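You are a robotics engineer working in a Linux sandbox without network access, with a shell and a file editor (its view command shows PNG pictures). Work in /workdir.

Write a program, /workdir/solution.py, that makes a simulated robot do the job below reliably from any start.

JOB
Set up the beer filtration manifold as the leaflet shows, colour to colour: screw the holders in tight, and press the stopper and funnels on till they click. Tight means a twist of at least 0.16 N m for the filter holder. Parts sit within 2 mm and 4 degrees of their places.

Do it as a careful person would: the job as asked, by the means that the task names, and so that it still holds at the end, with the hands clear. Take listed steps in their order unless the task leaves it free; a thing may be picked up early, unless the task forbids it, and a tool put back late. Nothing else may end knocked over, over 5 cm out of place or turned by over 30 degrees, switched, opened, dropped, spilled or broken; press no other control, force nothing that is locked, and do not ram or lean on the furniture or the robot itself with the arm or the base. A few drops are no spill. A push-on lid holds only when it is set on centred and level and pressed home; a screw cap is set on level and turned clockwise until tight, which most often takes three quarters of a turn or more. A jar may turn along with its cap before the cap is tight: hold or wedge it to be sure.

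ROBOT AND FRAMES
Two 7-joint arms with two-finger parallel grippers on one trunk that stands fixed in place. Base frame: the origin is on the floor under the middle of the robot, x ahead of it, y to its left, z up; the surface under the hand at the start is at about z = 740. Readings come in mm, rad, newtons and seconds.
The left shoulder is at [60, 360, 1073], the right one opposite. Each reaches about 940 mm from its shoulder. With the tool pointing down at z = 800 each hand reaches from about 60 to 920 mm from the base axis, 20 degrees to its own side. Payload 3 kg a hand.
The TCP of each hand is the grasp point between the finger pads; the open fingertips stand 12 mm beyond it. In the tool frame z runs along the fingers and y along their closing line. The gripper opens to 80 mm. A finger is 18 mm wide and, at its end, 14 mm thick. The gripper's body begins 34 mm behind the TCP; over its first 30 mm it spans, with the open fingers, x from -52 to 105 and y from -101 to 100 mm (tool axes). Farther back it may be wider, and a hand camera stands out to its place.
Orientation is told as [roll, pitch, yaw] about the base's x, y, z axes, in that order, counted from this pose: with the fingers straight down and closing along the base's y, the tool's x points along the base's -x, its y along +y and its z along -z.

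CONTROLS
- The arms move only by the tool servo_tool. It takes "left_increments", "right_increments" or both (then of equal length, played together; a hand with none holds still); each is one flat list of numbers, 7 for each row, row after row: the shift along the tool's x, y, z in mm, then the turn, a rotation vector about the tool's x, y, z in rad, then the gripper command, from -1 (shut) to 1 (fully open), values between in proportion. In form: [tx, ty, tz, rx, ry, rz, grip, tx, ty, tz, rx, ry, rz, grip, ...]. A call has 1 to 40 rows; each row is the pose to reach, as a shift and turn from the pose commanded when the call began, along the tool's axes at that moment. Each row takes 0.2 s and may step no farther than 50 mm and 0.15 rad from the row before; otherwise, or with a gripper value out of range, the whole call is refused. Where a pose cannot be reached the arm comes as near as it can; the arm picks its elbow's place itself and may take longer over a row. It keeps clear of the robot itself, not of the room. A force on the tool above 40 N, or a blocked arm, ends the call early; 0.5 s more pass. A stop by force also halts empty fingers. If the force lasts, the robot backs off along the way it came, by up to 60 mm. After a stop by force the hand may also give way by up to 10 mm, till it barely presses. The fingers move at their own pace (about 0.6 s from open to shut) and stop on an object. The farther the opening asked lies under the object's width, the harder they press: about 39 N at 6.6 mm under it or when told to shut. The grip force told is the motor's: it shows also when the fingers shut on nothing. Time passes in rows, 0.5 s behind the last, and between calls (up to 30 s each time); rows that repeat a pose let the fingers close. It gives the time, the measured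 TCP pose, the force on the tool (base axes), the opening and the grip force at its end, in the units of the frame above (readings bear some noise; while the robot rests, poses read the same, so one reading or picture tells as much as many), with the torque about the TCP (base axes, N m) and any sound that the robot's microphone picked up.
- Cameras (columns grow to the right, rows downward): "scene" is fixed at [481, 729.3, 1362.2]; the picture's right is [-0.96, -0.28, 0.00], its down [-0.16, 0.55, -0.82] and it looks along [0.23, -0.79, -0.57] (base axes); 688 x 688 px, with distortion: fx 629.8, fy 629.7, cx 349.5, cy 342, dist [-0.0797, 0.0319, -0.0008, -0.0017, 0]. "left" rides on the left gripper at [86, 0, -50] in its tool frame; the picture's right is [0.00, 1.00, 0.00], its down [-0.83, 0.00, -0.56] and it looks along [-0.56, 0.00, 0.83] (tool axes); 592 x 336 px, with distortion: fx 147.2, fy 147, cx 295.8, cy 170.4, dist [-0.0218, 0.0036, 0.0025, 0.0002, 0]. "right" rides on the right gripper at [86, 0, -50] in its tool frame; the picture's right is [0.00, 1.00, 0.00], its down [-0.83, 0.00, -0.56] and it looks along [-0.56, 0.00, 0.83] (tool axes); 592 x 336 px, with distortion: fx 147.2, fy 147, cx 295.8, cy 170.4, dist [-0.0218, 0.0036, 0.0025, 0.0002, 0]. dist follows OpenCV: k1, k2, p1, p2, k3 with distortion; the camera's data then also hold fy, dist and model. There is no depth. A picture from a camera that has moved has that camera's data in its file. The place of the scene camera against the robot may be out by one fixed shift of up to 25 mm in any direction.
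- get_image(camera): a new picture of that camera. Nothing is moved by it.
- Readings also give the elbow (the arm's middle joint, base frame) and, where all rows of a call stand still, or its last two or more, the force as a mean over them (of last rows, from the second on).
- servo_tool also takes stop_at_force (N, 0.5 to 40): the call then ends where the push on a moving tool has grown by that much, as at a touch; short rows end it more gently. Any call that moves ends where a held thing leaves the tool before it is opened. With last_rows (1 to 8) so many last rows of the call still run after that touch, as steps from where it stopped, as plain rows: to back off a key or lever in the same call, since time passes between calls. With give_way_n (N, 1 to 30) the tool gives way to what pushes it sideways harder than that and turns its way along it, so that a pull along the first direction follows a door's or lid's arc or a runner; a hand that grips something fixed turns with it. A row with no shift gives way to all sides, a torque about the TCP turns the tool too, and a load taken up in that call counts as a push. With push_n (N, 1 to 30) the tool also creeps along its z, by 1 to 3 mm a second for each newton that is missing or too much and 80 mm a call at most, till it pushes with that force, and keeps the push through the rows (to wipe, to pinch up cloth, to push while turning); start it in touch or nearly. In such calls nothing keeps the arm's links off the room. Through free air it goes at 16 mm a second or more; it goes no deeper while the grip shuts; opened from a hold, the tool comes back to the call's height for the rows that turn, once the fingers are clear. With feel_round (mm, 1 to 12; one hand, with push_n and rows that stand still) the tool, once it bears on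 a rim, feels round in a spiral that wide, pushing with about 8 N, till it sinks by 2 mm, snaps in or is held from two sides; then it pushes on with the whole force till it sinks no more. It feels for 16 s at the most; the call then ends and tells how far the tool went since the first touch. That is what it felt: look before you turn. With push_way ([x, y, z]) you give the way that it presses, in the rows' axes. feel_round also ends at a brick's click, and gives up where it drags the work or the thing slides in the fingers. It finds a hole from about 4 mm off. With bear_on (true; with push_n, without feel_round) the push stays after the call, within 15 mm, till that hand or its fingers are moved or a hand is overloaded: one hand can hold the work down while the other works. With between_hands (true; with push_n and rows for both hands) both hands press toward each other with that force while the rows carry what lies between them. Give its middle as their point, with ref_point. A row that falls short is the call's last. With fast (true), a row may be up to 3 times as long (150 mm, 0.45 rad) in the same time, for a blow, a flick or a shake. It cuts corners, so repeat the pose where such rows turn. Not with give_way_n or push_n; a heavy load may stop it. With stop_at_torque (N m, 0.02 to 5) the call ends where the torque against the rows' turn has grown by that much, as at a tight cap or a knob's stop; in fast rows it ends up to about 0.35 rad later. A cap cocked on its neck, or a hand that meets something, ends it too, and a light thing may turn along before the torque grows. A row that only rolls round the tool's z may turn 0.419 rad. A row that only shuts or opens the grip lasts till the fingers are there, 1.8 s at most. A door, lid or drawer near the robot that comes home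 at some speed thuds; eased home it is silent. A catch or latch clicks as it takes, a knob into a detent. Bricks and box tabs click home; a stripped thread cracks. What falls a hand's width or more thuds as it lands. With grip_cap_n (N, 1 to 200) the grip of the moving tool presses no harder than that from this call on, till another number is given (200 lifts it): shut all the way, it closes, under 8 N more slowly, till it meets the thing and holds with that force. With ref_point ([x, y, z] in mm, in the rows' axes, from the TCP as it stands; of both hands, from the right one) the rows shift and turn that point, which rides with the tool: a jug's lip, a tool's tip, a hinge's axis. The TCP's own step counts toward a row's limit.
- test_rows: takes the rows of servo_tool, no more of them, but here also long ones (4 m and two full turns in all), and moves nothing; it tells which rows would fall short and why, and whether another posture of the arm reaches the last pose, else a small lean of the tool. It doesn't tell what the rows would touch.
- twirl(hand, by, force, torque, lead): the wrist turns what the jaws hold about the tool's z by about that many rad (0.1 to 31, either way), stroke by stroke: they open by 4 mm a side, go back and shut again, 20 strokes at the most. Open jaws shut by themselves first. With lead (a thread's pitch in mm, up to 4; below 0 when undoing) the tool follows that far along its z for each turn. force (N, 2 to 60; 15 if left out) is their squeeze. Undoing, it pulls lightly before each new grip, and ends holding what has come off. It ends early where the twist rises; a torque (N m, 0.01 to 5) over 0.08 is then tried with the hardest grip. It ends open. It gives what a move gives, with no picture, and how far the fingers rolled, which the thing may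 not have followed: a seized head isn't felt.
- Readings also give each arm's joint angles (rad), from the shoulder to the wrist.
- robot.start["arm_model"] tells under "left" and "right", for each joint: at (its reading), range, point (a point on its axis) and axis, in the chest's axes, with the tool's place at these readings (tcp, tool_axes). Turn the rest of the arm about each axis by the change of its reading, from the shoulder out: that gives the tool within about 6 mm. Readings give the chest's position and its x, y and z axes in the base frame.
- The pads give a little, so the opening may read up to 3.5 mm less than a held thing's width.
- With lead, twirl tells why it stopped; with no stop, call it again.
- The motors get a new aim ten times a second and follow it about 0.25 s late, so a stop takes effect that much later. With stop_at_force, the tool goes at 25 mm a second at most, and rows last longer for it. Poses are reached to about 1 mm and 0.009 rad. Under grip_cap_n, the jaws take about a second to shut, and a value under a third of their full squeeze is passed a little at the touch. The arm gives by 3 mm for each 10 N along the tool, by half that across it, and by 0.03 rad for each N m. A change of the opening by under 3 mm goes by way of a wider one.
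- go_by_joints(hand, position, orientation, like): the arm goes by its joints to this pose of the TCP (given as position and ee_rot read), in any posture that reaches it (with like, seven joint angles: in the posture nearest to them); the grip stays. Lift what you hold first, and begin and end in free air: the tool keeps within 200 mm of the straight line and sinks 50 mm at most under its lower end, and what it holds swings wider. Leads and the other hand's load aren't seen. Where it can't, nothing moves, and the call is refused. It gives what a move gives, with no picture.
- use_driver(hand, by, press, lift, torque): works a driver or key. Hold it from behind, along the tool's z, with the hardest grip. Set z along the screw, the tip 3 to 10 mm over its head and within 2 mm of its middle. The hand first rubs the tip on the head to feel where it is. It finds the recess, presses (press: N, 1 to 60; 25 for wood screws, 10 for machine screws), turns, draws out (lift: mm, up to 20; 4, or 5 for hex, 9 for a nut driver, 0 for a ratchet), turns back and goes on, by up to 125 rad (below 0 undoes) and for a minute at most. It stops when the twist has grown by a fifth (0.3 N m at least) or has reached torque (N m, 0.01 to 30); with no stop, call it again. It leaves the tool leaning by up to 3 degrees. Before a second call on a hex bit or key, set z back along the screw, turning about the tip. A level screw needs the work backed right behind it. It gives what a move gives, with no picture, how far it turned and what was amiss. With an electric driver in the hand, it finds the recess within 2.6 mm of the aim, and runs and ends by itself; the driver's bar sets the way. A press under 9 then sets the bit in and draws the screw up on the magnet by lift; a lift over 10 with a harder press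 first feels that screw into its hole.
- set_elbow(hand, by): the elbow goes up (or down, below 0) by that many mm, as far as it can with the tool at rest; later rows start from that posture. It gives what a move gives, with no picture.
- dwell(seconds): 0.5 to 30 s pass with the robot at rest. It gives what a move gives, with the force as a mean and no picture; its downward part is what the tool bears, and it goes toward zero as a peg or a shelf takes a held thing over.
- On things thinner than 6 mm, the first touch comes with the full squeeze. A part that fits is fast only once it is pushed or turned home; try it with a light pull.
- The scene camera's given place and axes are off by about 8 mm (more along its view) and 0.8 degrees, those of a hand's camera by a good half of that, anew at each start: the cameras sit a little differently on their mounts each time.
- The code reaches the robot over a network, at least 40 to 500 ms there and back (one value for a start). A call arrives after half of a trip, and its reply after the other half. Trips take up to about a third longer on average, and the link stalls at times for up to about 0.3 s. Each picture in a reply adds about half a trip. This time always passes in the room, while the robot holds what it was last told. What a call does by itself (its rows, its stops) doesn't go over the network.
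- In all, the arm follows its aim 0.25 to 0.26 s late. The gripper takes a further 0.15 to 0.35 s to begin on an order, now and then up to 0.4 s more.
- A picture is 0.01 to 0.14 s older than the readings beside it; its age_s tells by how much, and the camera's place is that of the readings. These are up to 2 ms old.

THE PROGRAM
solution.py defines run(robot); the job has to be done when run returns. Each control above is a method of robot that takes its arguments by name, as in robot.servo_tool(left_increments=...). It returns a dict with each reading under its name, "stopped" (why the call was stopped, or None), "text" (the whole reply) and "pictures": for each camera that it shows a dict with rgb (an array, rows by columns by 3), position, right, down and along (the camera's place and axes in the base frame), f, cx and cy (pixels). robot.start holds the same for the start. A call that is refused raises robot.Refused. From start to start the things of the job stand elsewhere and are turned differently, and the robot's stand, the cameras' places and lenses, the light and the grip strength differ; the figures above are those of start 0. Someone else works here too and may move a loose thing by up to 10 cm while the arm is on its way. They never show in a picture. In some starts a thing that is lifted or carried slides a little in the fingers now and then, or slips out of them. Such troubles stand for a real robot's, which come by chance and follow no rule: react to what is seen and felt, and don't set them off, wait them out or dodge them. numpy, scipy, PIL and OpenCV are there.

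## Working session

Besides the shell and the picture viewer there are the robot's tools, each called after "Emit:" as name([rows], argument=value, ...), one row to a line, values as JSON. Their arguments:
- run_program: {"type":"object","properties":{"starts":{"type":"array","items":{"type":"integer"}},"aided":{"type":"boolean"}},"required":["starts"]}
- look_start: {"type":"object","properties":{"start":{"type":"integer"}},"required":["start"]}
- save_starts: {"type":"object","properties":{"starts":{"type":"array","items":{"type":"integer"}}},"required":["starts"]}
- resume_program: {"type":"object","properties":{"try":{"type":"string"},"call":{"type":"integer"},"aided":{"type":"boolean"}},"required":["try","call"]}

Start 0 reads:
time_s: 0.0
left_position: [504.3, 126.9, 1056.6]
left_ee_rot: [0.0, 0.0, 0.0]
left_force: [0.8, 0.3, 0.2]
left_moment: [0.04, 0.01, 0.0]
left_grip_width: 80.0
left_finger_force: 0.0
left_joint angles: [0.386, -0.12, 0.096, 2.248, 0.014, 1.014, 0.473]
left_elbow: [96.2, 332.7, 1398.0]
right_position: [467.5, -241.7, 1023.4]
right_ee_rot: [0.0, 0.0, 0.0]
right_force: [0.5, -0.2, -1.2]
right_moment: [0.04, 0.01, 0.01]
right_grip_width: 79.8
right_finger_force: 0.0
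right_joint angles: [0.141, -0.314, 0.14, 2.538, 0.054, 0.916, 0.241]
right_elbow: [40.6, -352.4, 1398.0]
chest position: [0.1, -0.1, 1072.9]
chest axes: [[1.0, 0.0, 0.0], [0.0, 1.0, 0.0], [0.0, 0.0, 1.0]]
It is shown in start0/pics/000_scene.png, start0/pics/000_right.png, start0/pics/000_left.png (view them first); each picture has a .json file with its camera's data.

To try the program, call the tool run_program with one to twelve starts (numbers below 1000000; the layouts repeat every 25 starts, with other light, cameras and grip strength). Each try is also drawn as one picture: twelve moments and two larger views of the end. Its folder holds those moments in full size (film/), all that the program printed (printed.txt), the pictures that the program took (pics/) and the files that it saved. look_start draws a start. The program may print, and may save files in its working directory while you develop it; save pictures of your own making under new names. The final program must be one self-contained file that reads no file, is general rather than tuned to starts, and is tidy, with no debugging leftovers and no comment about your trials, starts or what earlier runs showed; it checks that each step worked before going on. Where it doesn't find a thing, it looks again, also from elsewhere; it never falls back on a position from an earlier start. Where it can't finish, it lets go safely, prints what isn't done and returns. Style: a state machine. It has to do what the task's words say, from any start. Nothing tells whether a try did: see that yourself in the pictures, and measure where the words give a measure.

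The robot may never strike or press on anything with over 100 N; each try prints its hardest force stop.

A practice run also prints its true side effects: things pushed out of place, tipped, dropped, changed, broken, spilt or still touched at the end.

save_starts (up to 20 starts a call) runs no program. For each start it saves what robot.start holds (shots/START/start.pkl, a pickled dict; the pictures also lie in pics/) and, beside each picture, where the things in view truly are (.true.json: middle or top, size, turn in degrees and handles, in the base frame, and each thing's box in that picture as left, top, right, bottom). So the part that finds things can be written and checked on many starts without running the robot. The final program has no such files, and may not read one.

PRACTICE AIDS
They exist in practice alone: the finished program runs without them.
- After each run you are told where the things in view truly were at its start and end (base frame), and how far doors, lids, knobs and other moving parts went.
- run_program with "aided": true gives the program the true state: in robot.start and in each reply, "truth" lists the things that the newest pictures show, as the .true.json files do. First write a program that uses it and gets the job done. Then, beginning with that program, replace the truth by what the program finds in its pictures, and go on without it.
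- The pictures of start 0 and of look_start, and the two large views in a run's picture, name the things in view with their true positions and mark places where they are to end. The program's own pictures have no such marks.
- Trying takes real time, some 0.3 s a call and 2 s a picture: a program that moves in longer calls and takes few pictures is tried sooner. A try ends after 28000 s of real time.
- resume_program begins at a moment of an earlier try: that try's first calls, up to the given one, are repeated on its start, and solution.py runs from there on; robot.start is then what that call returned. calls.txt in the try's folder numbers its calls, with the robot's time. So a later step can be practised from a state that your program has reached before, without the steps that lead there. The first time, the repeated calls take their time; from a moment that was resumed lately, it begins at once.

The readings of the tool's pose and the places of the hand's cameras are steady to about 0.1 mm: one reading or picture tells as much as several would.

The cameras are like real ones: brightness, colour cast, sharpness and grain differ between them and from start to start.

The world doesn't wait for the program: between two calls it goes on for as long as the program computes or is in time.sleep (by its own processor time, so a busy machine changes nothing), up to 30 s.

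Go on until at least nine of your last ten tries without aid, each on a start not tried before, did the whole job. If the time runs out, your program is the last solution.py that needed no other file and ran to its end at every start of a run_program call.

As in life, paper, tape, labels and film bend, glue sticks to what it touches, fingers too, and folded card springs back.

```bash
cd /workdir; ls -laR . | head -50; for f in start0/pics/*.json; do echo $f; cat $f; echo; done; nproc; free -g; python3 -V
```

```text
.:
total 16
drwxr-xr-x  4 agent agent 4096 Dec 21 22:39 .
drwxr-xr-x 22 root  root  4096 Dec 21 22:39 ..
drwxr-xr-x  2 agent agent 4096 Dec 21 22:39 pics
drwxr-xr-x  3 agent agent 4096 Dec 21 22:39 start0

./pics:
total 8
drwxr-xr-x 2 agent agent 4096 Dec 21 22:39 .
drwxr-xr-x 4 agent agent 4096 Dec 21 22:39 ..

./start0:
total 12
drwxr-xr-x 3 agent agent 4096 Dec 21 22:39 .
drwxr-xr-x 4 agent agent 4096 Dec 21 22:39 ..
drwxr-xr-x 2 agent agent 4096 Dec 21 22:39 pics

./start0/pics:
total 1292
drwxr-xr-x 2 agent agent   4096 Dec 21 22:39 .
drwxr-xr-x 3 agent agent   4096 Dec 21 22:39 ..
-rw-r--r-- 1 agent agent    270 Jan  1  1970 000_left.json
-rw-r--r-- 1 agent agent 322440 Jan  1  1970 000_left.png
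-rw-r--r-- 1 agent agent    267 Jan  1  1970 000_right.json
-rw-r--r-- 1 agent agent 297232 Jan  1  1970 000_right.png
-rw-r--r-- 1 agent agent    277 Jan  1  1970 000_scene.json
-rw-r--r-- 1 agent agent 676702 Jan  1  1970 000_scene.png
start0/pics/000_left.json
{"position": [419.0, 127.1, 1107.9], "right": [-0.0007, 1.0, -0.0001], "down": [0.8271, 0.0007, 0.562], "along": [0.562, 0.0003, -0.8271], "f": 147.2, "cx": 295.8, "cy": 170.4, "fy": 147.0, "dist": [-0.0218, 0.0036, 0.0025, 0.0002, 0], "model": "radial", "age_s": 0.027}
start0/pics/000_right.json
{"position": [380.6, -243.1, 1074.3], "right": [-0.0007, 1.0, 0.0], "down": [0.827, 0.0005, 0.5622], "along": [0.5622, 0.0004, -0.827], "f": 147.2, "cx": 295.8, "cy": 170.4, "fy": 147.0, "dist": [-0.0218, 0.0036, 0.0025, 0.0002, 0], "model": "radial", "age_s": 0.041}
start0/pics/000_scene.json
{"position": [481.0, 729.3, 1362.2], "right": [-0.9601, -0.2795, 0.0], "down": [-0.1595, 0.5481, -0.8211], "along": [0.2295, -0.7884, -0.5708], "f": 629.8, "cx": 349.5, "cy": 342.0, "fy": 629.7, "dist": [-0.0797, 0.0319, -0.0008, -0.0017, 0], "model": "radial", "age_s": 0.107}
2
               total        used        free      shared  buff/cache   available
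Mem:               3           0           3           0           0           3
Swap:              0           0           0
Python 3.13.15
```

View /workdir/start0/pics/000_scene.png

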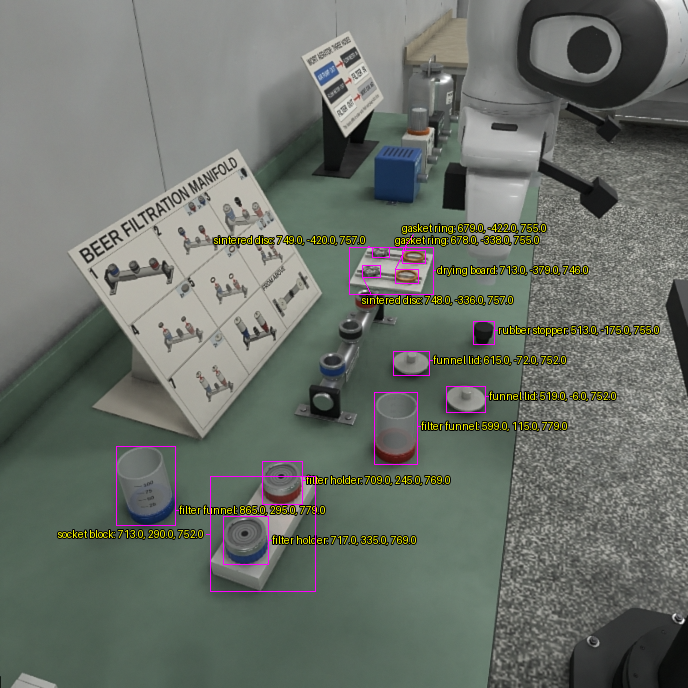

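View /workdir/start0/pics/000_right.png

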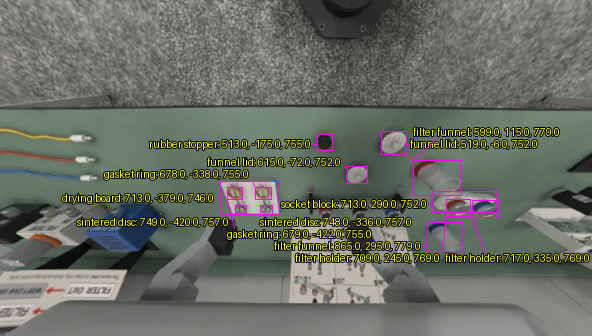

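View /workdir/start0/pics/000_left.png

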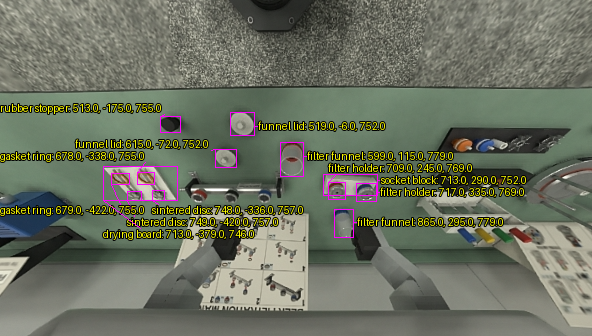

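Emit:
save_starts(starts=[0,1,2,3,4,5,6,7,8,9,10,11,12])

```text
shots/0: start.pkl, pics/000_scene.true.json, pics/000_right.true.json, pics/000_left.true.json
shots/1: start.pkl, pics/000_scene.true.json, pics/000_right.true.json, pics/000_left.true.json
shots/2: start.pkl, pics/000_scene.true.json, pics/000_right.true.json, pics/000_left.true.json
shots/3: start.pkl, pics/000_scene.true.json, pics/000_right.true.json, pics/000_left.true.json
shots/4: start.pkl, pics/000_scene.true.json, pics/000_right.true.json, pics/000_left.true.json
shots/5: start.pkl, pics/000_scene.true.json, pics/000_right.true.json, pics/000_left.true.json
shots/6: start.pkl, pics/000_scene.true.json, pics/000_right.true.json, pics/000_left.true.json
shots/7: start.pkl, pics/000_scene.true.json, pics/000_right.true.json, pics/000_left.true.json
shots/8: start.pkl, pics/000_scene.true.json, pics/000_right.true.json, pics/000_left.true.json
shots/9: start.pkl, pics/000_scene.true.json, pics/000_right.true.json, pics/000_left.true.json
shots/10: start.pkl, pics/000_scene.true.json, pics/000_right.true.json, pics/000_left.true.json
shots/11: start.pkl, pics/000_scene.true.json, pics/000_right.true.json, pics/000_left.true.json
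shots/12: start.pkl, pics/000_scene.true.json, pics/000_right.true.json, pics/000_left.true.json
```

```bash
cd /workdir; ls shots shots/0 shots/0/pics; cat shots/0/pics/*scene.true.json; python3 -c "
import pickle
d=pickle.load(open('shots/0/start.pkl','rb'))
for k,v in d.items():
    if k=='pictures':
        for c,p in v.items(): print(c,{a:(b if a!='rgb' else b.shape) for a,b in p.items()})
    else: print(k,':',v)
"; pip list 2>/dev/null
```

```text
shots:
0
1
10
11
12
2
3
4
5
6
7
8
9

shots/0:
pics
start.pkl

shots/0/pics:
000_left.json
000_left.png
000_left.true.json
000_right.json
000_right.png
000_right.true.json
000_scene.json
000_scene.png
000_scene.true.json
{"time_s": 0.0, "things": [{"name": "sintered disc", "centre": [748.0, -336.0, 757.0], "size": [35.0, 35.0, 8.0], "yaw": -89.0, "tilt": 0, "foot_top_z": [753.0, 760.0], "box": [362, 265, 380, 277]}, {"name": "gasket ring", "centre": [678.0, -338.0, 755.0], "size": [45.0, 45.0, 5.0], "yaw": -89.0, "tilt": 0, "foot_top_z": [753.0, 758.0], "box": [395, 269, 418, 283]}, {"name": "funnel lid", "centre": [615.0, -72.0, 752.0], "size": [56.0, 56.0, 25.0], "yaw": -107.0, "tilt": 0, "foot_top_z": [740.0, 765.0], "box": [393, 351, 429, 375]}, {"name": "sintered disc", "centre": [749.0, -420.0, 757.0], "size": [35.0, 35.0, 8.0], "yaw": -89.0, "tilt": 0, "foot_top_z": [753.0, 760.0], "box": [372, 247, 389, 257]}, {"name": "gasket ring", "centre": [679.0, -422.0, 755.0], "size": [45.0, 45.0, 5.0], "yaw": -89.0, "tilt": 0, "foot_top_z": [753.0, 758.0], "box": [402, 250, 425, 263]}, {"name": "funnel lid", "centre": [519.0, -6.0, 752.0], "size": [56.0, 56.0, 25.0], "yaw": 151.0, "tilt": 0, "foot_top_z": [740.0, 765.0], "box": [446, 386, 485, 412]}, {"name": "filter holder", "centre": [717.0, 335.0, 769.0], "size": [46.0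, 46.0, 46.0], "yaw": -95.0, "tilt": 0, "foot_top_z": [746.0, 792.0], "box": [223, 516, 268, 564]}, {"name": "filter funnel", "centre": [865.0, 295.0, 779.0], "size": [56.0, 56.0, 78.0], "yaw": -142.0, "tilt": 0, "foot_top_z": [740.0, 818.0], "box": [116, 446, 175, 525]}, {"name": "filter holder", "centre": [709.0, 245.0, 769.0], "size": [46.0, 46.0, 46.0], "yaw": -95.0, "tilt": 0, "foot_top_z": [746.0, 792.0], "box": [262, 461, 302, 504]}, {"name": "filter funnel", "centre": [599.0, 115.0, 779.0], "size": [56.0, 56.0, 78.0], "yaw": 15.0, "tilt": 0, "foot_top_z": [740.0, 818.0], "box": [374, 392, 417, 464]}, {"name": "rubber stopper", "centre": [513.0, -175.0, 755.0], "size": [32.0, 32.0, 30.0], "yaw": 64.0, "tilt": 0, "foot_top_z": [740.0, 770.0], "box": [473, 321, 494, 344]}, {"name": "drying board", "centre": [713.0, -379.0, 746.0], "size": [160.0, 140.0, 13.0], "yaw": -89.0, "tilt": 0, "foot_top_z": [740.0, 753.0], "box": [349, 247, 433, 294]}, {"name": "socket block", "centre": [713.0, 290.0, 752.0], "size": [150.0, 60.0, 24.0], "yaw": -95.0, "tilt": 0, "foot_top_z": [740.0, 764.0], "box": [210, 476, 315, 591]}]}stopped : None
text : time_s: 0.0
left_position: [504.3, 126.9, 1056.6]
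left_ee_rot: [0.0, 0.0, 0.0]
left_force: [0.8, 0.3, 0.2]
left_moment: [0.04, 0.01, 0.0]
left_grip_width: 80.0
left_finger_force: 0.0
left_joint angles: [0.386, -0.12, 0.096, 2.248, 0.014, 1.014, 0.473]
left_elbow: [96.2, 332.7, 1398.0]
right_position: [467.5, -241.7, 1023.4]
right_ee_rot: [0.0, 0.0, 0.0]
right_force: [0.5, -0.2, -1.2]
right_moment: [0.04, 0.01, 0.01]
right_grip_width: 79.8
right_finger_force: 0.0
right_joint angles: [0.141, -0.314, 0.14, 2.538, 0.054, 0.916, 0.241]
right_elbow: [40.6, -352.4, 1398.0]
chest position: [0.1, -0.1, 1072.9]
chest axes: [[1.0, 0.0, 0.0], [0.0, 1.0, 0.0], [0.0, 0.0, 1.0]]
time_s : 0.0
left_position : [504.3, 126.9, 1056.6]
left_ee_rot : [0.0, 0.0, 0.0]
left_force : [0.8, 0.3, 0.2]
left_moment : [0.04, 0.01, 0.0]
left_grip_width : 80.0
left_finger_force : 0.0
left_joint angles : [0.386, -0.12, 0.096, 2.248, 0.014, 1.014, 0.473]
left_elbow : [96.2, 332.7, 1398.0]
right_position : [467.5, -241.7, 1023.4]
right_ee_rot : [0.0, 0.0, 0.0]
right_force : [0.5, -0.2, -1.2]
right_moment : [0.04, 0.01, 0.01]
right_grip_width : 79.8
right_finger_force : 0.0
right_joint angles : [0.141, -0.314, 0.14, 2.538, 0.054, 0.916, 0.241]
right_elbow : [40.6, -352.4, 1398.0]
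chest position : [0.1, -0.1, 1072.9]
chest axes : [[1.0, 0.0, 0.0], [0.0, 1.0, 0.0], [0.0, 0.0, 1.0]]
scene {'position': array([ 481. ,  729.3, 1362.2]), 'right': array([-0.9601, -0.2795,  0.    ]), 'down': array([-0.1595,  0.5481, -0.8211]), 'along': array([ 0.2295, -0.7884, -0.5708]), 'f': 629.8, 'cx': 349.5, 'cy': 342.0, 'fy': 629.7, 'dist': array([-0.0797,  0.0319, -0.0008, -0.0017,  0.    ]), 'model': 'radial', 'age_s': 0.107, 'rgb': (688, 688, 3)}
right {'position': array([ 380.6, -243.1, 1074.3]), 'right': array([-7.e-04,  1.e+00,  0.e+00]), 'down': array([8.270e-01, 5.000e-04, 5.622e-01]), 'along': array([ 5.622e-01,  4.000e-04, -8.270e-01]), 'f': 147.2, 'cx': 295.8, 'cy': 170.4, 'fy': 147.0, 'dist': array([-0.0218,  0.0036,  0.0025,  0.0002,  0.    ]), 'model': 'radial', 'age_s': 0.041, 'rgb': (336, 592, 3)}
left {'position': array([ 419. ,  127.1, 1107.9]), 'right': array([-7.e-04,  1.e+00, -1.e-04]), 'down': array([8.271e-01, 7.000e-04, 5.620e-01]), 'along': array([ 5.620e-01,  3.000e-04, -8.271e-01]), 'f': 147.2, 'cx': 295.8, 'cy': 170.4, 'fy': 147.0, 'dist': array([-0.0218,  0.0036,  0.0025,  0.0002,  0.    ]), 'model': 'radial', 'age_s': 0.027, 'rgb': (336, 592, 3)}
arm_model : {'left': {'at': [0.38554, -0.1206, 0.09512, 2.24764, 0.01344, 1.01439, 0.47281], 'range': [[-2.86234, 2.86234], [-1.72788, 1.72788], [-2.86234, 2.86234], [0.10472, 3.03687], [-2.86234, 2.86234], [-0.57596, 3.12414], [-3.64774, 2.07694]], 'point': [[60.0, 360.0, 0.0], [60.0, 360.0, 0.0], [24.8, 374.3, 313.7], [97.4, 336.4, 323.6], [425.9, 167.1, 190.8], [425.9, 167.1, 190.8], [504.2, 127.0, 83.7]], 'axis': [[0.0, 0.0, -1.0], [0.376, 0.9266, 0.0], [0.1115, -0.0453, -0.9927], [0.4617, 0.887, 0.0114], [-0.7559, 0.3867, 0.5283], [0.4554, 0.8903, 0.0], [0.0001, -0.0001, 1.0]], 'slides': [False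, False, False, False, False, False, False], 'tcp': [504.2, 127.0, -16.3], 'tool_axes': [[-1.0, 0.0, 0.0001], [0.0, 1.0, 0.0001], [-0.0001, 0.0001, -1.0]]}, 'right': {'at': [0.14137, -0.31416, 0.13893, 2.53719, 0.05411, 0.91665, 0.24068], 'range': [[-2.86234, 2.86234], [-1.72788, 1.72788], [-2.86234, 2.86234], [0.10472, 3.03687], [-2.86234, 2.86234], [-0.57596, 3.12414], [-3.64774, 2.07694]], 'point': [[60.0, -360.0, 0.0], [60.0, -360.0, 0.0], [-36.7, -373.8, 300.5], [38.6, -351.5, 325.8], [382.2, -262.6, 157.5], [382.2, -262.6, 157.5], [467.6, -241.6, 50.4]], 'axis': [[0.0, 0.0, 1.0], [-0.1409, 0.99, 0.0], [-0.306, -0.0435, 0.951], [-0.27, 0.9619, -0.0428], [0.7706, 0.1892, -0.6086], [-0.2384, 0.9712, 0.0], [-0.0002, 0.0, -1.0]], 'slides': [False, False, False, False, False, False, False], 'tcp': [467.6, -241.6, -49.6], 'tool_axes': [[-1.0, 0.0, 0.0002], [0.0, 1.0, 0.0], [-0.0002, 0.0, -1.0]]}}
```

```bash
cd /workdir; mkdir -p dev; python3 -c "
import cv2,numpy as np
print(cv2.__version__, np.__version__)
import scipy; print(scipy.__version__)
ims=[cv2.imread(f'shots/{i}/pics/000_scene.png') for i in range(12)]
m=np.vstack([np.hstack(ims[0:3]),np.hstack(ims[3:6])]); cv2.imwrite('dev/a.png',m)
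m=np.vstack([np.hstack(ims[6:9]),np.hstack(ims[9:12])]); cv2.imwrite('dev/b.png',m)
im=ims[0]
src=np.float32([[70,250],[240,149],[322,292],[202,438]])
dst=np.float32([[0,0],[1400,0],[1400,1100],[0,1100]])
cv2.imwrite('dev/c.png',cv2.warpPerspective(im,cv2.getPerspectiveTransform(src,dst),(1400,1100),flags=cv2.INTER_CUBIC))
"
```

```text
4.12.0 2.3.5
1.16.1
```

View /workdir/dev/a.png

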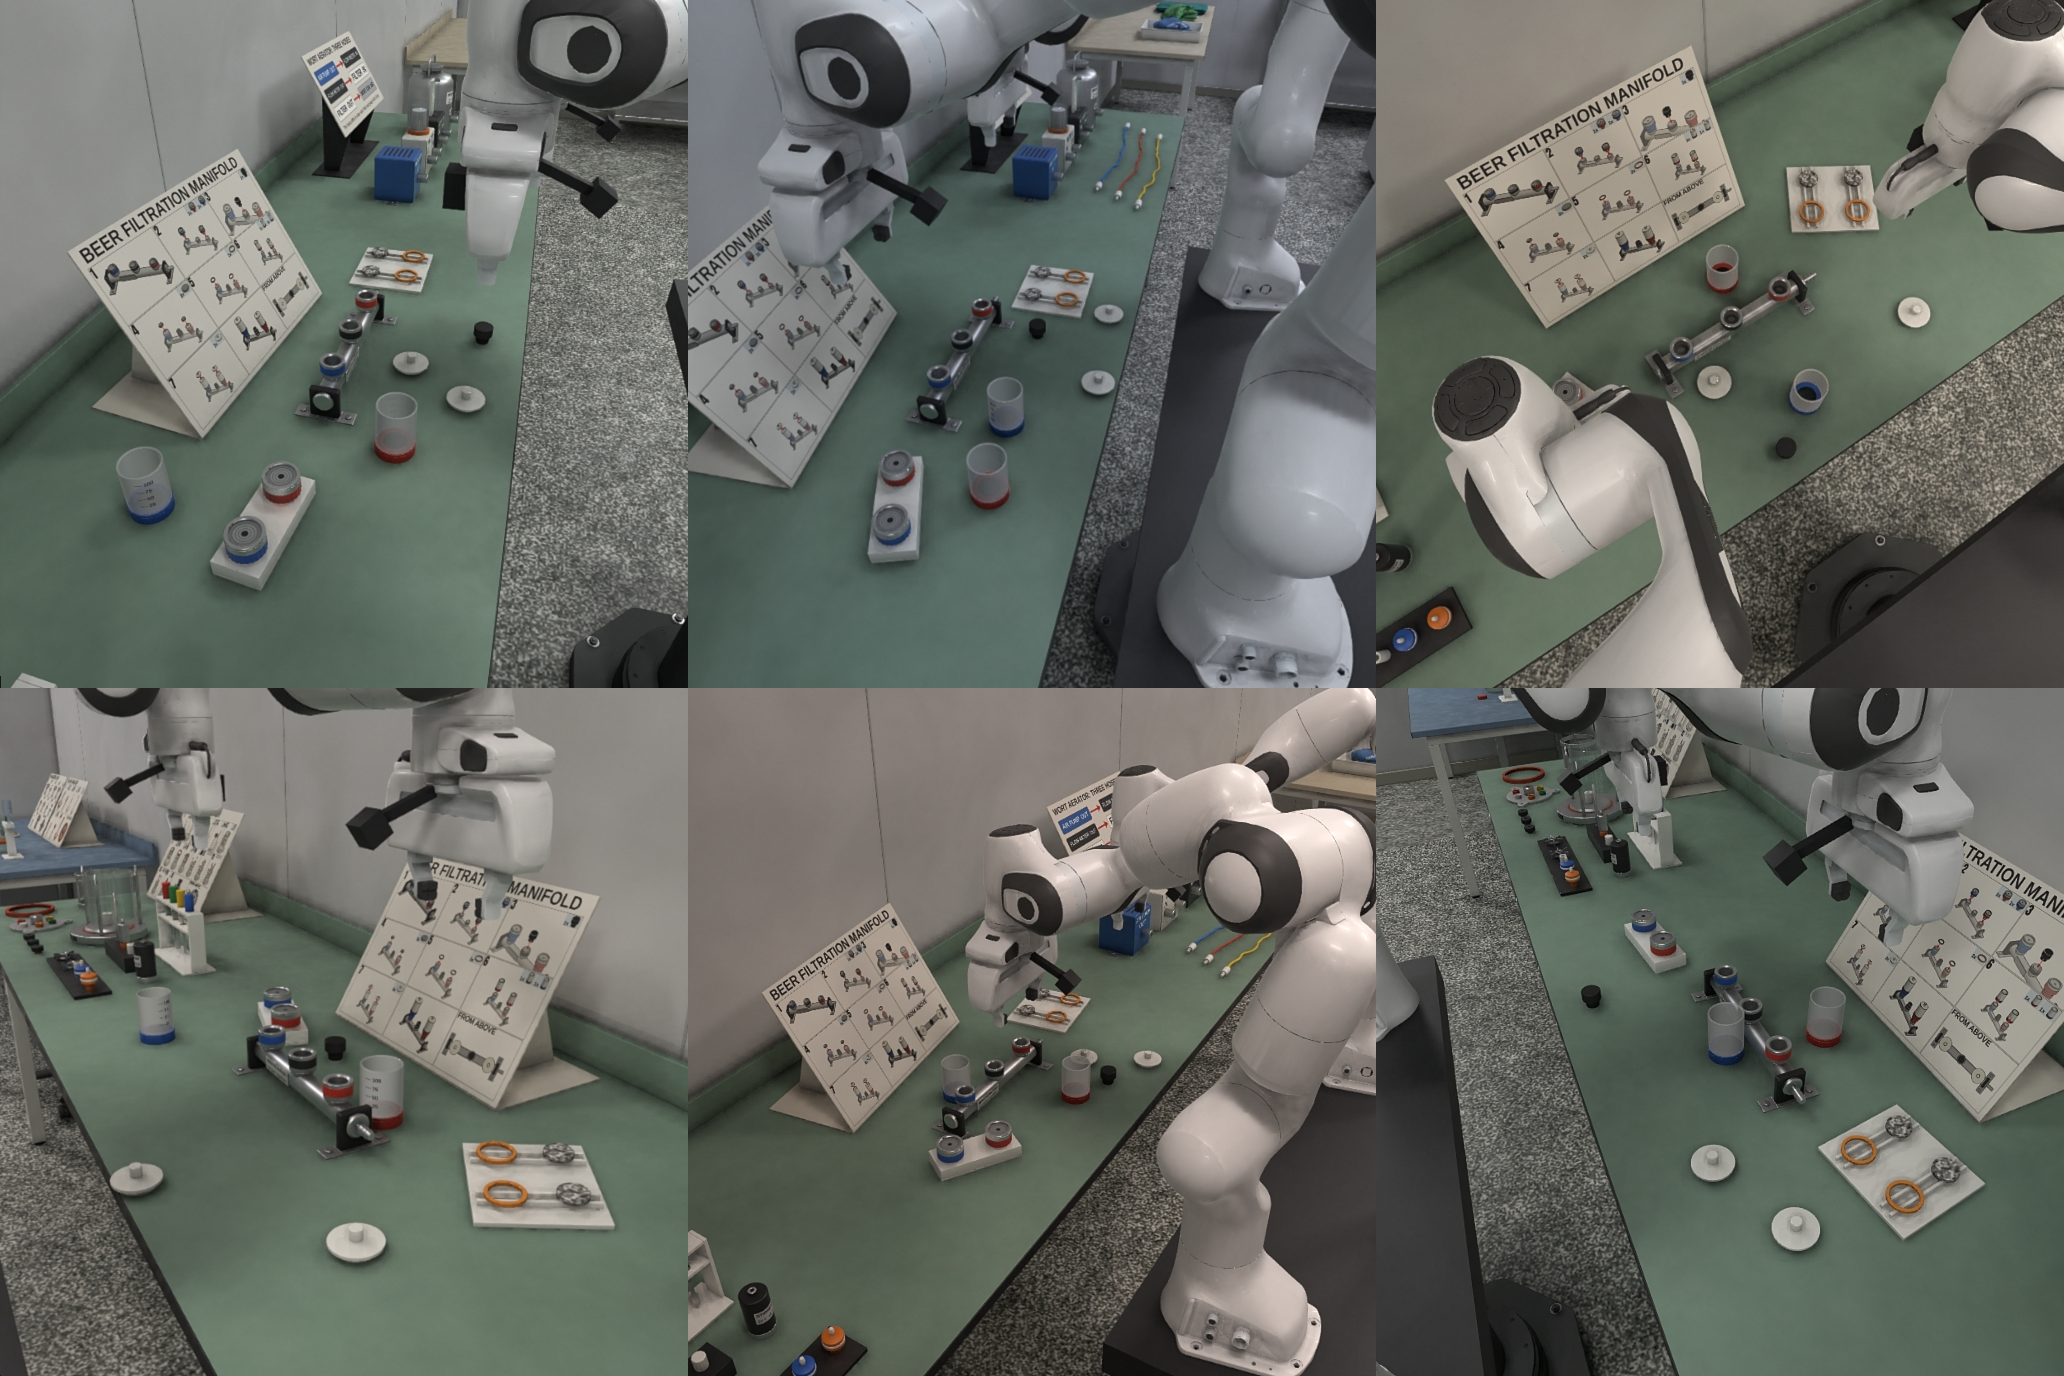

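View /workdir/dev/c.png

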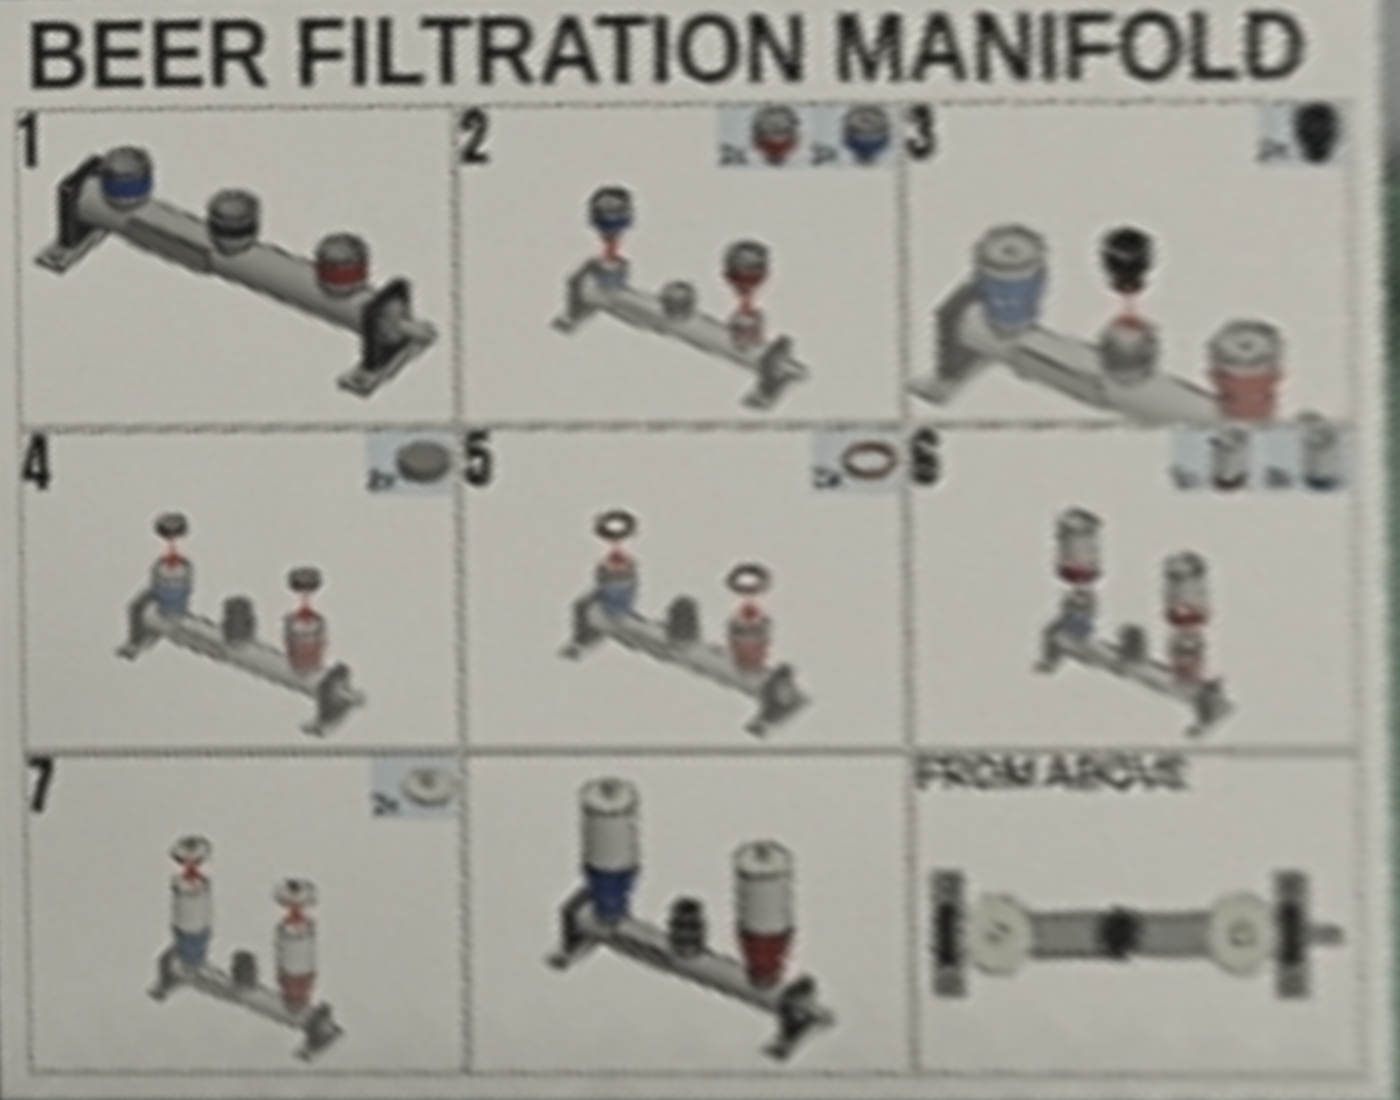

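Emit:
save_starts(starts=[13,14,15,16,17,18,19,20,21,22,23,24])

```text
shots/13: start.pkl, pics/000_scene.true.json, pics/000_right.true.json, pics/000_left.true.json
shots/14: start.pkl, pics/000_scene.true.json, pics/000_right.true.json, pics/000_left.true.json
shots/15: start.pkl, pics/000_scene.true.json, pics/000_right.true.json, pics/000_left.true.json
shots/16: start.pkl, pics/000_scene.true.json, pics/000_right.true.json, pics/000_left.true.json
shots/17: start.pkl, pics/000_scene.true.json, pics/000_right.true.json, pics/000_left.true.json
shots/18: start.pkl, pics/000_scene.true.json, pics/000_right.true.json, pics/000_left.true.json
shots/19: start.pkl, pics/000_scene.true.json, pics/000_right.true.json, pics/000_left.true.json
shots/20: start.pkl, pics/000_scene.true.json, pics/000_right.true.json, pics/000_left.true.json
shots/21: start.pkl, pics/000_scene.true.json, pics/000_right.true.json, pics/000_left.true.json
shots/22: start.pkl, pics/000_scene.true.json, pics/000_right.true.json, pics/000_left.true.json
shots/23: start.pkl, pics/000_scene.true.json, pics/000_right.true.json, pics/000_left.true.json
shots/24: start.pkl, pics/000_scene.true.json, pics/000_right.true.json, pics/000_left.true.json
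```

```bash
cd /workdir; cat > dev/stat.py <<'E'
import json,pickle,glob,numpy as np
for i in range(25):
    d=pickle.load(open(f'shots/{i}/start.pkl','rb'))
    T={}
    for c in ['scene','left','right']:
        for t in json.load(open(f'shots/{i}/pics/000_{c}.true.json'))['things']:
            T[(t['name'],tuple(t['centre']))]=t
    print(i,'L',d['left_position'],d['left_ee_rot'],'R',d['right_position'],d['right_ee_rot'],'cam',d['pictures']['scene']['position'], 'chest',d['chest position'])
    print('    ',' | '.join(f"{k[0].split()[-1]} {int(k[1][0])},{int(k[1][1])},{int(k[1][2])}"+(f" y{T[k]['yaw']}" if k[0] in('socket block','drying board') else '') for k in sorted(T)))
E
python3 dev/stat.py
```

```text
0 L [504.3, 126.9, 1056.6] [0.0, 0.0, 0.0] R [467.5, -241.7, 1023.4] [0.0, 0.0, 0.0] cam [ 481.   729.3 1362.2] chest [0.1, -0.1, 1072.9]
     board 713,-379,746 y-89.0 | funnel 599,115,779 | funnel 865,295,779 | holder 709,245,769 | holder 717,335,769 | lid 519,-6,752 | lid 615,-72,752 | ring 678,-338,755 | ring 679,-422,755 | stopper 513,-175,755 | disc 748,-336,757 | disc 749,-420,757 | block 713,290,752 y-95.0
1 L [527.4, 231.2, 1084.7] [0.0, 0.0, 0.0] R [518.9, -220.7, 1072.2] [0.0, 0.0, 0.0] cam [ 193.6  707.8 1420.5] chest [0.1, -0.1, 1072.8]
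     board 418,-228,746 y-88.0 | funnel 378,276,779 | funnel 396,147,779 | holder 471,382,769 | holder 505,298,769 | lid 275,22,752 | lid 293,-172,752 | ring 382,-187,755 | ring 385,-271,755 | leaflet 769,154,873 | stopper 411,-79,755 | disc 452,-185,757 | disc 455,-268,757 | block 488,340,752 y-68.0
2 L [548.5, 346.9, 1006.3] [0.0, 0.0, 0.0] R [580.2, -219.9, 1048.5] [0.0, 0.0, 0.0] cam [ 349.1  247.7 1749.7] chest [-0.1, 0.1, 1073.1]
     filter 515,645,769 | board 778,-263,746 y-121.0 | funnel 496,3,779 | funnel 752,-3,779 | holder 673,408,769 | holder 705,324,769 | lid 514,-241,752 | lid 600,114,752 | ring 726,-280,755 | ring 770,-209,755 | stopper 444,81,755 | disc 786,-317,757 | disc 830,-245,757 | block 689,366,752 y-69.0 | tube 735,695,829 | motor 630,670,778
3 L [509.3, 285.6, 1063.2] [0.0, -0.001, 0.0] R [591.5, -225.8, 1058.9] [0.0, 0.0, 0.0] cam [ 148.6 -789.3 1205.4] chest [0.1, -0.1, 1073.1]
     board 685,-264,746 y-123.0 | funnel 459,360,779 | funnel 623,-52,779 | holder 637,257,769 | holder 662,343,769 | lid 313,-51,752 | lid 464,-264,752 | ring 633,-280,755 | ring 679,-209,755 | stopper 668,151,755 | disc 692,-318,757 | disc 738,-247,757 | block 650,300,752 y-106.0
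4 L [475.2, 213.3, 1043.9] [0.0, 0.0, 0.0] R [491.4, -224.9, 1028.0] [0.0, 0.0, 0.0] cam [-150.5 1179.7 1704.9] chest [0.0, -0.1, 1073.0]
     board 687,-242,746 y-82.0 | funnel 476,12,779 | funnel 673,127,779 | holder 511,226,769 | holder 559,302,769 | lid 406,-165,752 | lid 522,-104,752 | ring 646,-205,755 | ring 658,-288,755 | stopper 444,-62,755 | disc 715,-195,757 | disc 727,-279,757 | block 535,264,752 y-122.0
5 L [531.4, 312.9, 1014.6] [0.0, 0.0, 0.0] R [633.5, -169.9, 1079.0] [0.0, 0.0, 0.0] cam [ 284.5 -631.2 1410.7] chest [0.1, 0.1, 1073.0]
     filter 465,645,769 | board 686,-258,746 y-81.0 | funnel 566,28,779 | funnel 721,4,779 | holder 549,390,769 | holder 557,300,769 | lid 468,-163,752 | lid 521,-289,752 | ring 645,-223,755 | ring 658,-305,755 | leaflet 922,-30,873 | stopper 406,226,755 | disc 714,-211,757 | disc 727,-294,757 | block 553,345,752 y-84.0 | motor 580,670,778
6 L [674.9, 108.2, 1088.0] [0.0, 0.0, 0.0] R [509.8, -427.2, 1074.1] [0.0, 0.0, 0.0] cam [ 166.4 -887.6 1433.5] chest [-0.2, 0.1, 1072.8]
     board 481,-327,746 y-77.0 | funnel 348,167,779 | funnel 677,306,779 | holder 615,117,769 | holder 640,203,769 | lid 448,-532,752 | lid 467,-97,752 | ring 437,-294,755 | ring 456,-375,755 | leaflet 748,-177,873 | stopper 355,-18,755 | disc 506,-278,757 | disc 524,-360,757 | block 627,160,752 y-106.0
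7 L [581.7, 197.1, 1021.0] [0.0, 0.0, 0.0] R [456.6, -243.3, 1047.7] [0.0, 0.0, 0.0] cam [ 447.4 -694.7 1485.3] chest [-0.0, 0.0, 1073.0]
     board 599,-335,746 y-81.0 | funnel 398,337,779 | funnel 676,-24,779 | holder 652,292,769 | holder 683,207,769 | lid 417,-377,752 | lid 507,-10,752 | ring 558,-299,755 | ring 571,-382,755 | leaflet 870,-53,873 | stopper 417,-78,755 | disc 627,-288,757 | disc 640,-371,757 | block 667,250,752 y-70.0
8 L [519.5, 187.7, 1097.1] [0.0, 0.0, 0.0] R [506.8, -283.1, 1036.7] [0.0, 0.0, 0.0] cam [ 204.1 1026.6 1361.5] chest [-0.1, 0.1, 1073.0]
     board 627,-343,746 y-73.0 | funnel 426,189,779 | funnel 478,313,779 | holder 624,323,769 | holder 670,245,769 | lid 547,-76,752 | lid 655,-80,752 | ring 582,-313,755 | ring 605,-394,755 | leaflet 853,73,873 | stopper 471,14,755 | disc 649,-293,757 | disc 673,-374,757 | block 647,284,752 y-59.0
9 L [554.6, 115.7, 1024.2] [0.0, 0.0, 0.0] R [606.3, -300.5, 1072.0] [0.0, 0.0, 0.0] cam [ 271.  -756.  1347.1] chest [-0.0, 0.1, 1072.9]
     board 603,-359,746 y-71.0 | funnel 457,319,779 | funnel 509,113,780 | holder 595,160,769 | holder 608,249,769 | lid 412,-384,752 | lid 614,-37,752 | ring 556,-331,755 | ring 584,-410,755 | leaflet 820,-33,873 | stopper 386,-73,755 | disc 622,-308,757 | disc 650,-387,757 | block 601,205,752 y-98.0
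10 L [538.5, 255.5, 1048.1] [0.0, 0.0, 0.0] R [475.5, -223.7, 1021.9] [0.0, 0.0, 0.0] cam [ 300.3 -711.2 1842.4] chest [0.0, 0.0, 1073.1]
     board 684,-263,746 y-86.0 | funnel 522,314,779 | funnel 719,79,779 | holder 674,308,769 | holder 723,384,769 | lid 525,-234,752 | lid 767,-120,752 | ring 646,-224,755 | ring 653,-307,755 | stopper 791,-30,755 | disc 716,-218,757 | disc 722,-302,757 | block 698,346,752 y-123.0
11 L [568.2, 221.6, 1042.2] [0.0, 0.0, 0.0] R [532.2, -236.5, 1059.4] [0.0, 0.0, 0.0] cam [ -98.7 -833.6 1547.7] chest [0.1, -0.2, 1073.1]
     filter 515,545,769 | board 717,-308,746 y-75.0 | funnel 465,339,779 | funnel 740,-90,779 | holder 677,317,769 | holder 721,239,769 | lid 524,-411,752 | lid 613,-115,752 | ring 672,-277,755 | ring 693,-358,755 | stopper 542,-301,755 | disc 740,-259,757 | disc 761,-340,757 | block 699,278,752 y-60.0 | motor 630,570,778
12 L [597.3, 242.9, 1086.6] [0.0, 0.0, 0.0] R [506.2, -213.6, 1072.7] [0.0, 0.0, 0.0] cam [ -15.4 -885.8 1743.4] chest [0.1, 0.1, 1072.9]
     board 578,-263,746 y-85.0 | funnel 429,254,779 | funnel 561,273,779 | holder 657,314,769 | holder 669,403,769 | lid 372,-358,752 | lid 496,83,752 | ring 540,-224,755 | ring 547,-308,755 | leaflet 809,-87,873 | stopper 394,38,755 | disc 609,-219,757 | disc 616,-302,757 | block 663,358,752 y-98.0
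13 L [616.7, 145.1, 1023.9] [0.0, 0.0, 0.0] R [565.5, -318.2, 1010.1] [0.0, 0.0, 0.0] cam [ 399.1 -886.3 1409.8] chest [0.1, -0.0, 1073.1]
     filter 515,495,769 | board 543,-339,746 y-109.0 | funnel 610,-57,779 | funnel 724,48,780 | holder 618,160,769 | holder 640,248,769 | lid 574,-557,752 | lid 738,-88,752 | ring 497,-367,755 | ring 523,-288,755 | leaflet 943,-149,873 | stopper 604,-162,755 | disc 563,-390,757 | disc 590,-310,757 | block 629,204,752 y-104.0 | motor 630,520,778
14 L [517.2, 295.9, 1110.3] [0.0, 0.0, 0.0] R [672.3, -177.9, 1068.1] [0.0, 0.0, 0.0] cam [ 195.6 -647.8 1472.1] chest [0.1, -0.1, 1072.9]
     board 565,-285,746 y-75.0 | funnel 421,316,779 | funnel 544,258,779 | holder 705,350,769 | holder 717,261,769 | lid 417,-183,752 | lid 488,-17,752 | ring 520,-254,755 | ring 542,-335,755 | leaflet 839,-85,873 | stopper 611,357,755 | disc 588,-236,757 | disc 610,-317,757 | block 711,306,752 y-82.0
15 L [481.8, 209.5, 1061.5] [0.0, 0.0, 0.0] R [552.6, -185.2, 1107.2] [0.0, 0.0, 0.0] cam [-104.4 1600.3 2247.9] chest [-0.1, 0.0, 1073.0]
     board 581,-251,746 y-109.0 | funnel 424,126,779 | funnel 747,158,779 | holder 748,428,769 | holder 781,344,769 | lid 523,105,752 | lid 556,-65,752 | ring 535,-279,755 | ring 562,-199,755 | stopper 783,-43,755 | disc 601,-302,757 | disc 628,-222,757
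16 L [619.9, 293.8, 1095.7] [0.0, 0.0, 0.0] R [550.0, -247.1, 1033.0] [0.0, 0.0, 0.0] cam [  14.6  822.7 1724. ] chest [0.0, 0.0, 1073.0]
     board 617,-285,746 y-79.0 | funnel 360,328,779 | funnel 660,62,779 | holder 642,332,769 | holder 661,244,769 | lid 386,92,752 | lid 501,105,752 | ring 574,-250,755 | ring 590,-333,755 | leaflet 840,12,873 | stopper 671,-55,755 | disc 643,-236,757 | disc 659,-319,757 | block 651,288,752 y-77.0
17 L [586.7, 318.9, 1086.5] [0.0, 0.0, 0.0] R [552.5, -140.9, 1046.5] [0.0, 0.0, 0.0] cam [  28.9  532.6 1393.4] chest [-0.1, 0.1, 1073.2]
     board 553,-192,746 y-113.0 | funnel 447,330,779 | funnel 481,86,779 | holder 543,300,769 | holder 599,371,769 | lid 608,86,752 | lid 707,50,752 | ring 504,-217,755 | ring 537,-140,755 | leaflet 918,-68,873 | stopper 762,268,755 | disc 568,-245,757 | disc 601,-168,757 | block 571,335,752 y-128.0
18 L [486.7, 262.6, 1110.1] [0.0, 0.0, 0.0] R [598.2, -266.3, 1010.8] [0.0, 0.0, 0.0] cam [ -42.7  903.9 1534.3] chest [-0.1, 0.0, 1073.0]
     board 548,-332,746 y-115.0 | funnel 406,229,779 | funnel 705,143,779 | holder 638,374,769 | holder 659,286,769 | lid 434,-109,752 | lid 473,-20,752 | ring 498,-356,755 | ring 534,-280,755 | stopper 529,178,755 | disc 562,-385,757 | disc 597,-309,757 | block 648,330,752 y-77.0
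19 L [483.1, 370.3, 1070.6] [0.0, 0.0, 0.0] R [481.8, -57.6, 1008.7] [0.0, 0.0, 0.0] cam [ 223.  -619.  1354.5] chest [-0.1, -0.1, 1073.1]
     filter 465,695,769 | board 522,-245,746 y-82.0 | funnel 413,291,779 | funnel 568,55,779 | holder 599,339,769 | holder 612,428,769 | lid 424,4,752 | lid 676,52,752 | ring 482,-208,755 | ring 493,-291,755 | leaflet 877,24,873 | stopper 486,487,755 | disc 551,-199,757 | disc 562,-282,757 | block 605,384,752 y-98.0
20 L [507.2, 213.9, 1017.7] [0.0, 0.0, 0.0] R [572.3, -268.7, 1015.8] [0.0, 0.0, 0.0] cam [ 239.6  361.5 2033.8] chest [0.1, -0.1, 1073.1]
     board 685,-247,746 y-56.0 | funnel 427,319,779 | funnel 667,-30,779 | holder 548,229,769 | holder 560,318,769 | lid 421,-318,752 | lid 498,-75,752 | ring 633,-232,755 | ring 680,-301,755 | stopper 666,262,755 | disc 690,-193,757 | disc 738,-262,757 | block 554,274,752 y-97.0
21 L [467.9, 225.0, 1015.7] [0.0, 0.0, 0.0] R [562.4, -279.8, 1014.4] [0.0, 0.0, 0.0] cam [ 250.3 -660.3 1887.1] chest [-0.0, -0.1, 1072.9]
     filter 465,595,769 | board 681,-283,746 y-112.0 | funnel 469,26,779 | funnel 720,325,779 | holder 531,220,769 | holder 573,300,769 | lid 487,-86,752 | lid 719,-50,752 | ring 633,-309,755 | ring 665,-231,755 | stopper 716,98,755 | disc 698,-335,757 | disc 730,-257,757 | block 552,260,752 y-118.0
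22 L [490.0, 299.3, 1094.0] [0.0, 0.0, 0.0] R [478.6, -80.2, 1054.1] [0.0, 0.0, 0.0] cam [ 153.  -542.4 1432.4] chest [0.0, -0.0, 1073.0]
     board 555,-254,746 y-100.0 | funnel 417,381,779 | funnel 447,44,779 | holder 537,460,769 | holder 587,386,769 | lid 463,183,752 | lid 631,3,752 | ring 513,-289,755 | ring 528,-207,755 | leaflet 840,-27,873 | stopper 672,141,755 | disc 582,-302,757 | disc 597,-219,757 | block 562,423,752 y-56.0
23 L [570.9, 270.6, 1021.1] [0.0, 0.0, 0.0] R [514.5, -233.0, 1036.4] [0.0, 0.0, 0.0] cam [ -83.6 -886.8 1660.5] chest [0.1, 0.0, 1072.9]
     board 544,-354,746 y-63.0 | funnel 359,217,779 | funnel 391,48,779 | holder 647,144,769 | holder 686,225,769 | lid 335,-56,752 | lid 366,-241,752 | ring 494,-333,755 | ring 532,-407,755 | leaflet 809,-141,873 | stopper 519,325,755 | disc 557,-301,757 | disc 595,-376,757 | block 666,185,752 y-116.0 | tube 635,595,829 | motor 530,570,778
24 L [482.0, 55.7, 1041.0] [0.0, 0.0, 0.0] R [532.5, -403.5, 1038.8] [0.0, 0.0, 0.0] cam [ 354.6  575.5 1343.2] chest [-0.0, 0.2, 1073.0]
     board 500,-367,746 y-97.0 | funnel 366,114,779 | funnel 393,0,779 | holder 668,204,769 | holder 673,114,769 | lid 360,-293,752 | lid 749,-356,752 | ring 460,-404,755 | ring 471,-320,755 | leaflet 866,-26,873 | stopper 633,-104,755 | disc 529,-413,757 | disc 540,-329,757 | block 671,159,752 y-86.0
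```

Emit:
look_start(start=2)

```text
time_s: 0.0
left_position: [548.5, 346.9, 1006.3]
left_ee_rot: [0.0, 0.0, 0.0]
left_force: [-0.1, -0.3, -0.5]
left_moment: [0.01, -0.01, -0.03]
left_grip_width: 80.0
left_finger_force: 0.0
left_joint angles: [0.019, -0.093, 0.009, 2.358, 0.002, 0.878, 0.026]
left_elbow: [114.6, 358.1, 1396.4]
right_position: [580.2, -219.9, 1048.5]
right_ee_rot: [0.0, 0.0, 0.0]
right_force: [0.1, 1.0, 0.6]
right_moment: [0.02, 0.0, -0.01]
right_grip_width: 79.9
right_finger_force: 0.0
right_joint angles: [0.188, -0.003, 0.073, 2.133, 0.0, 1.012, 0.264]
right_elbow: [137.8, -340.0, 1388.1]
chest position: [-0.1, 0.1, 1073.1]
chest axes: [[1.0, 0.0, 0.0], [0.0, 1.0, 0.0], [0.0, 0.0, 1.0]]
pictures: runs/003_start2/pics/000_scene.png, runs/003_start2/pics/000_right.png, runs/003_start2/pics/000_left.png
```

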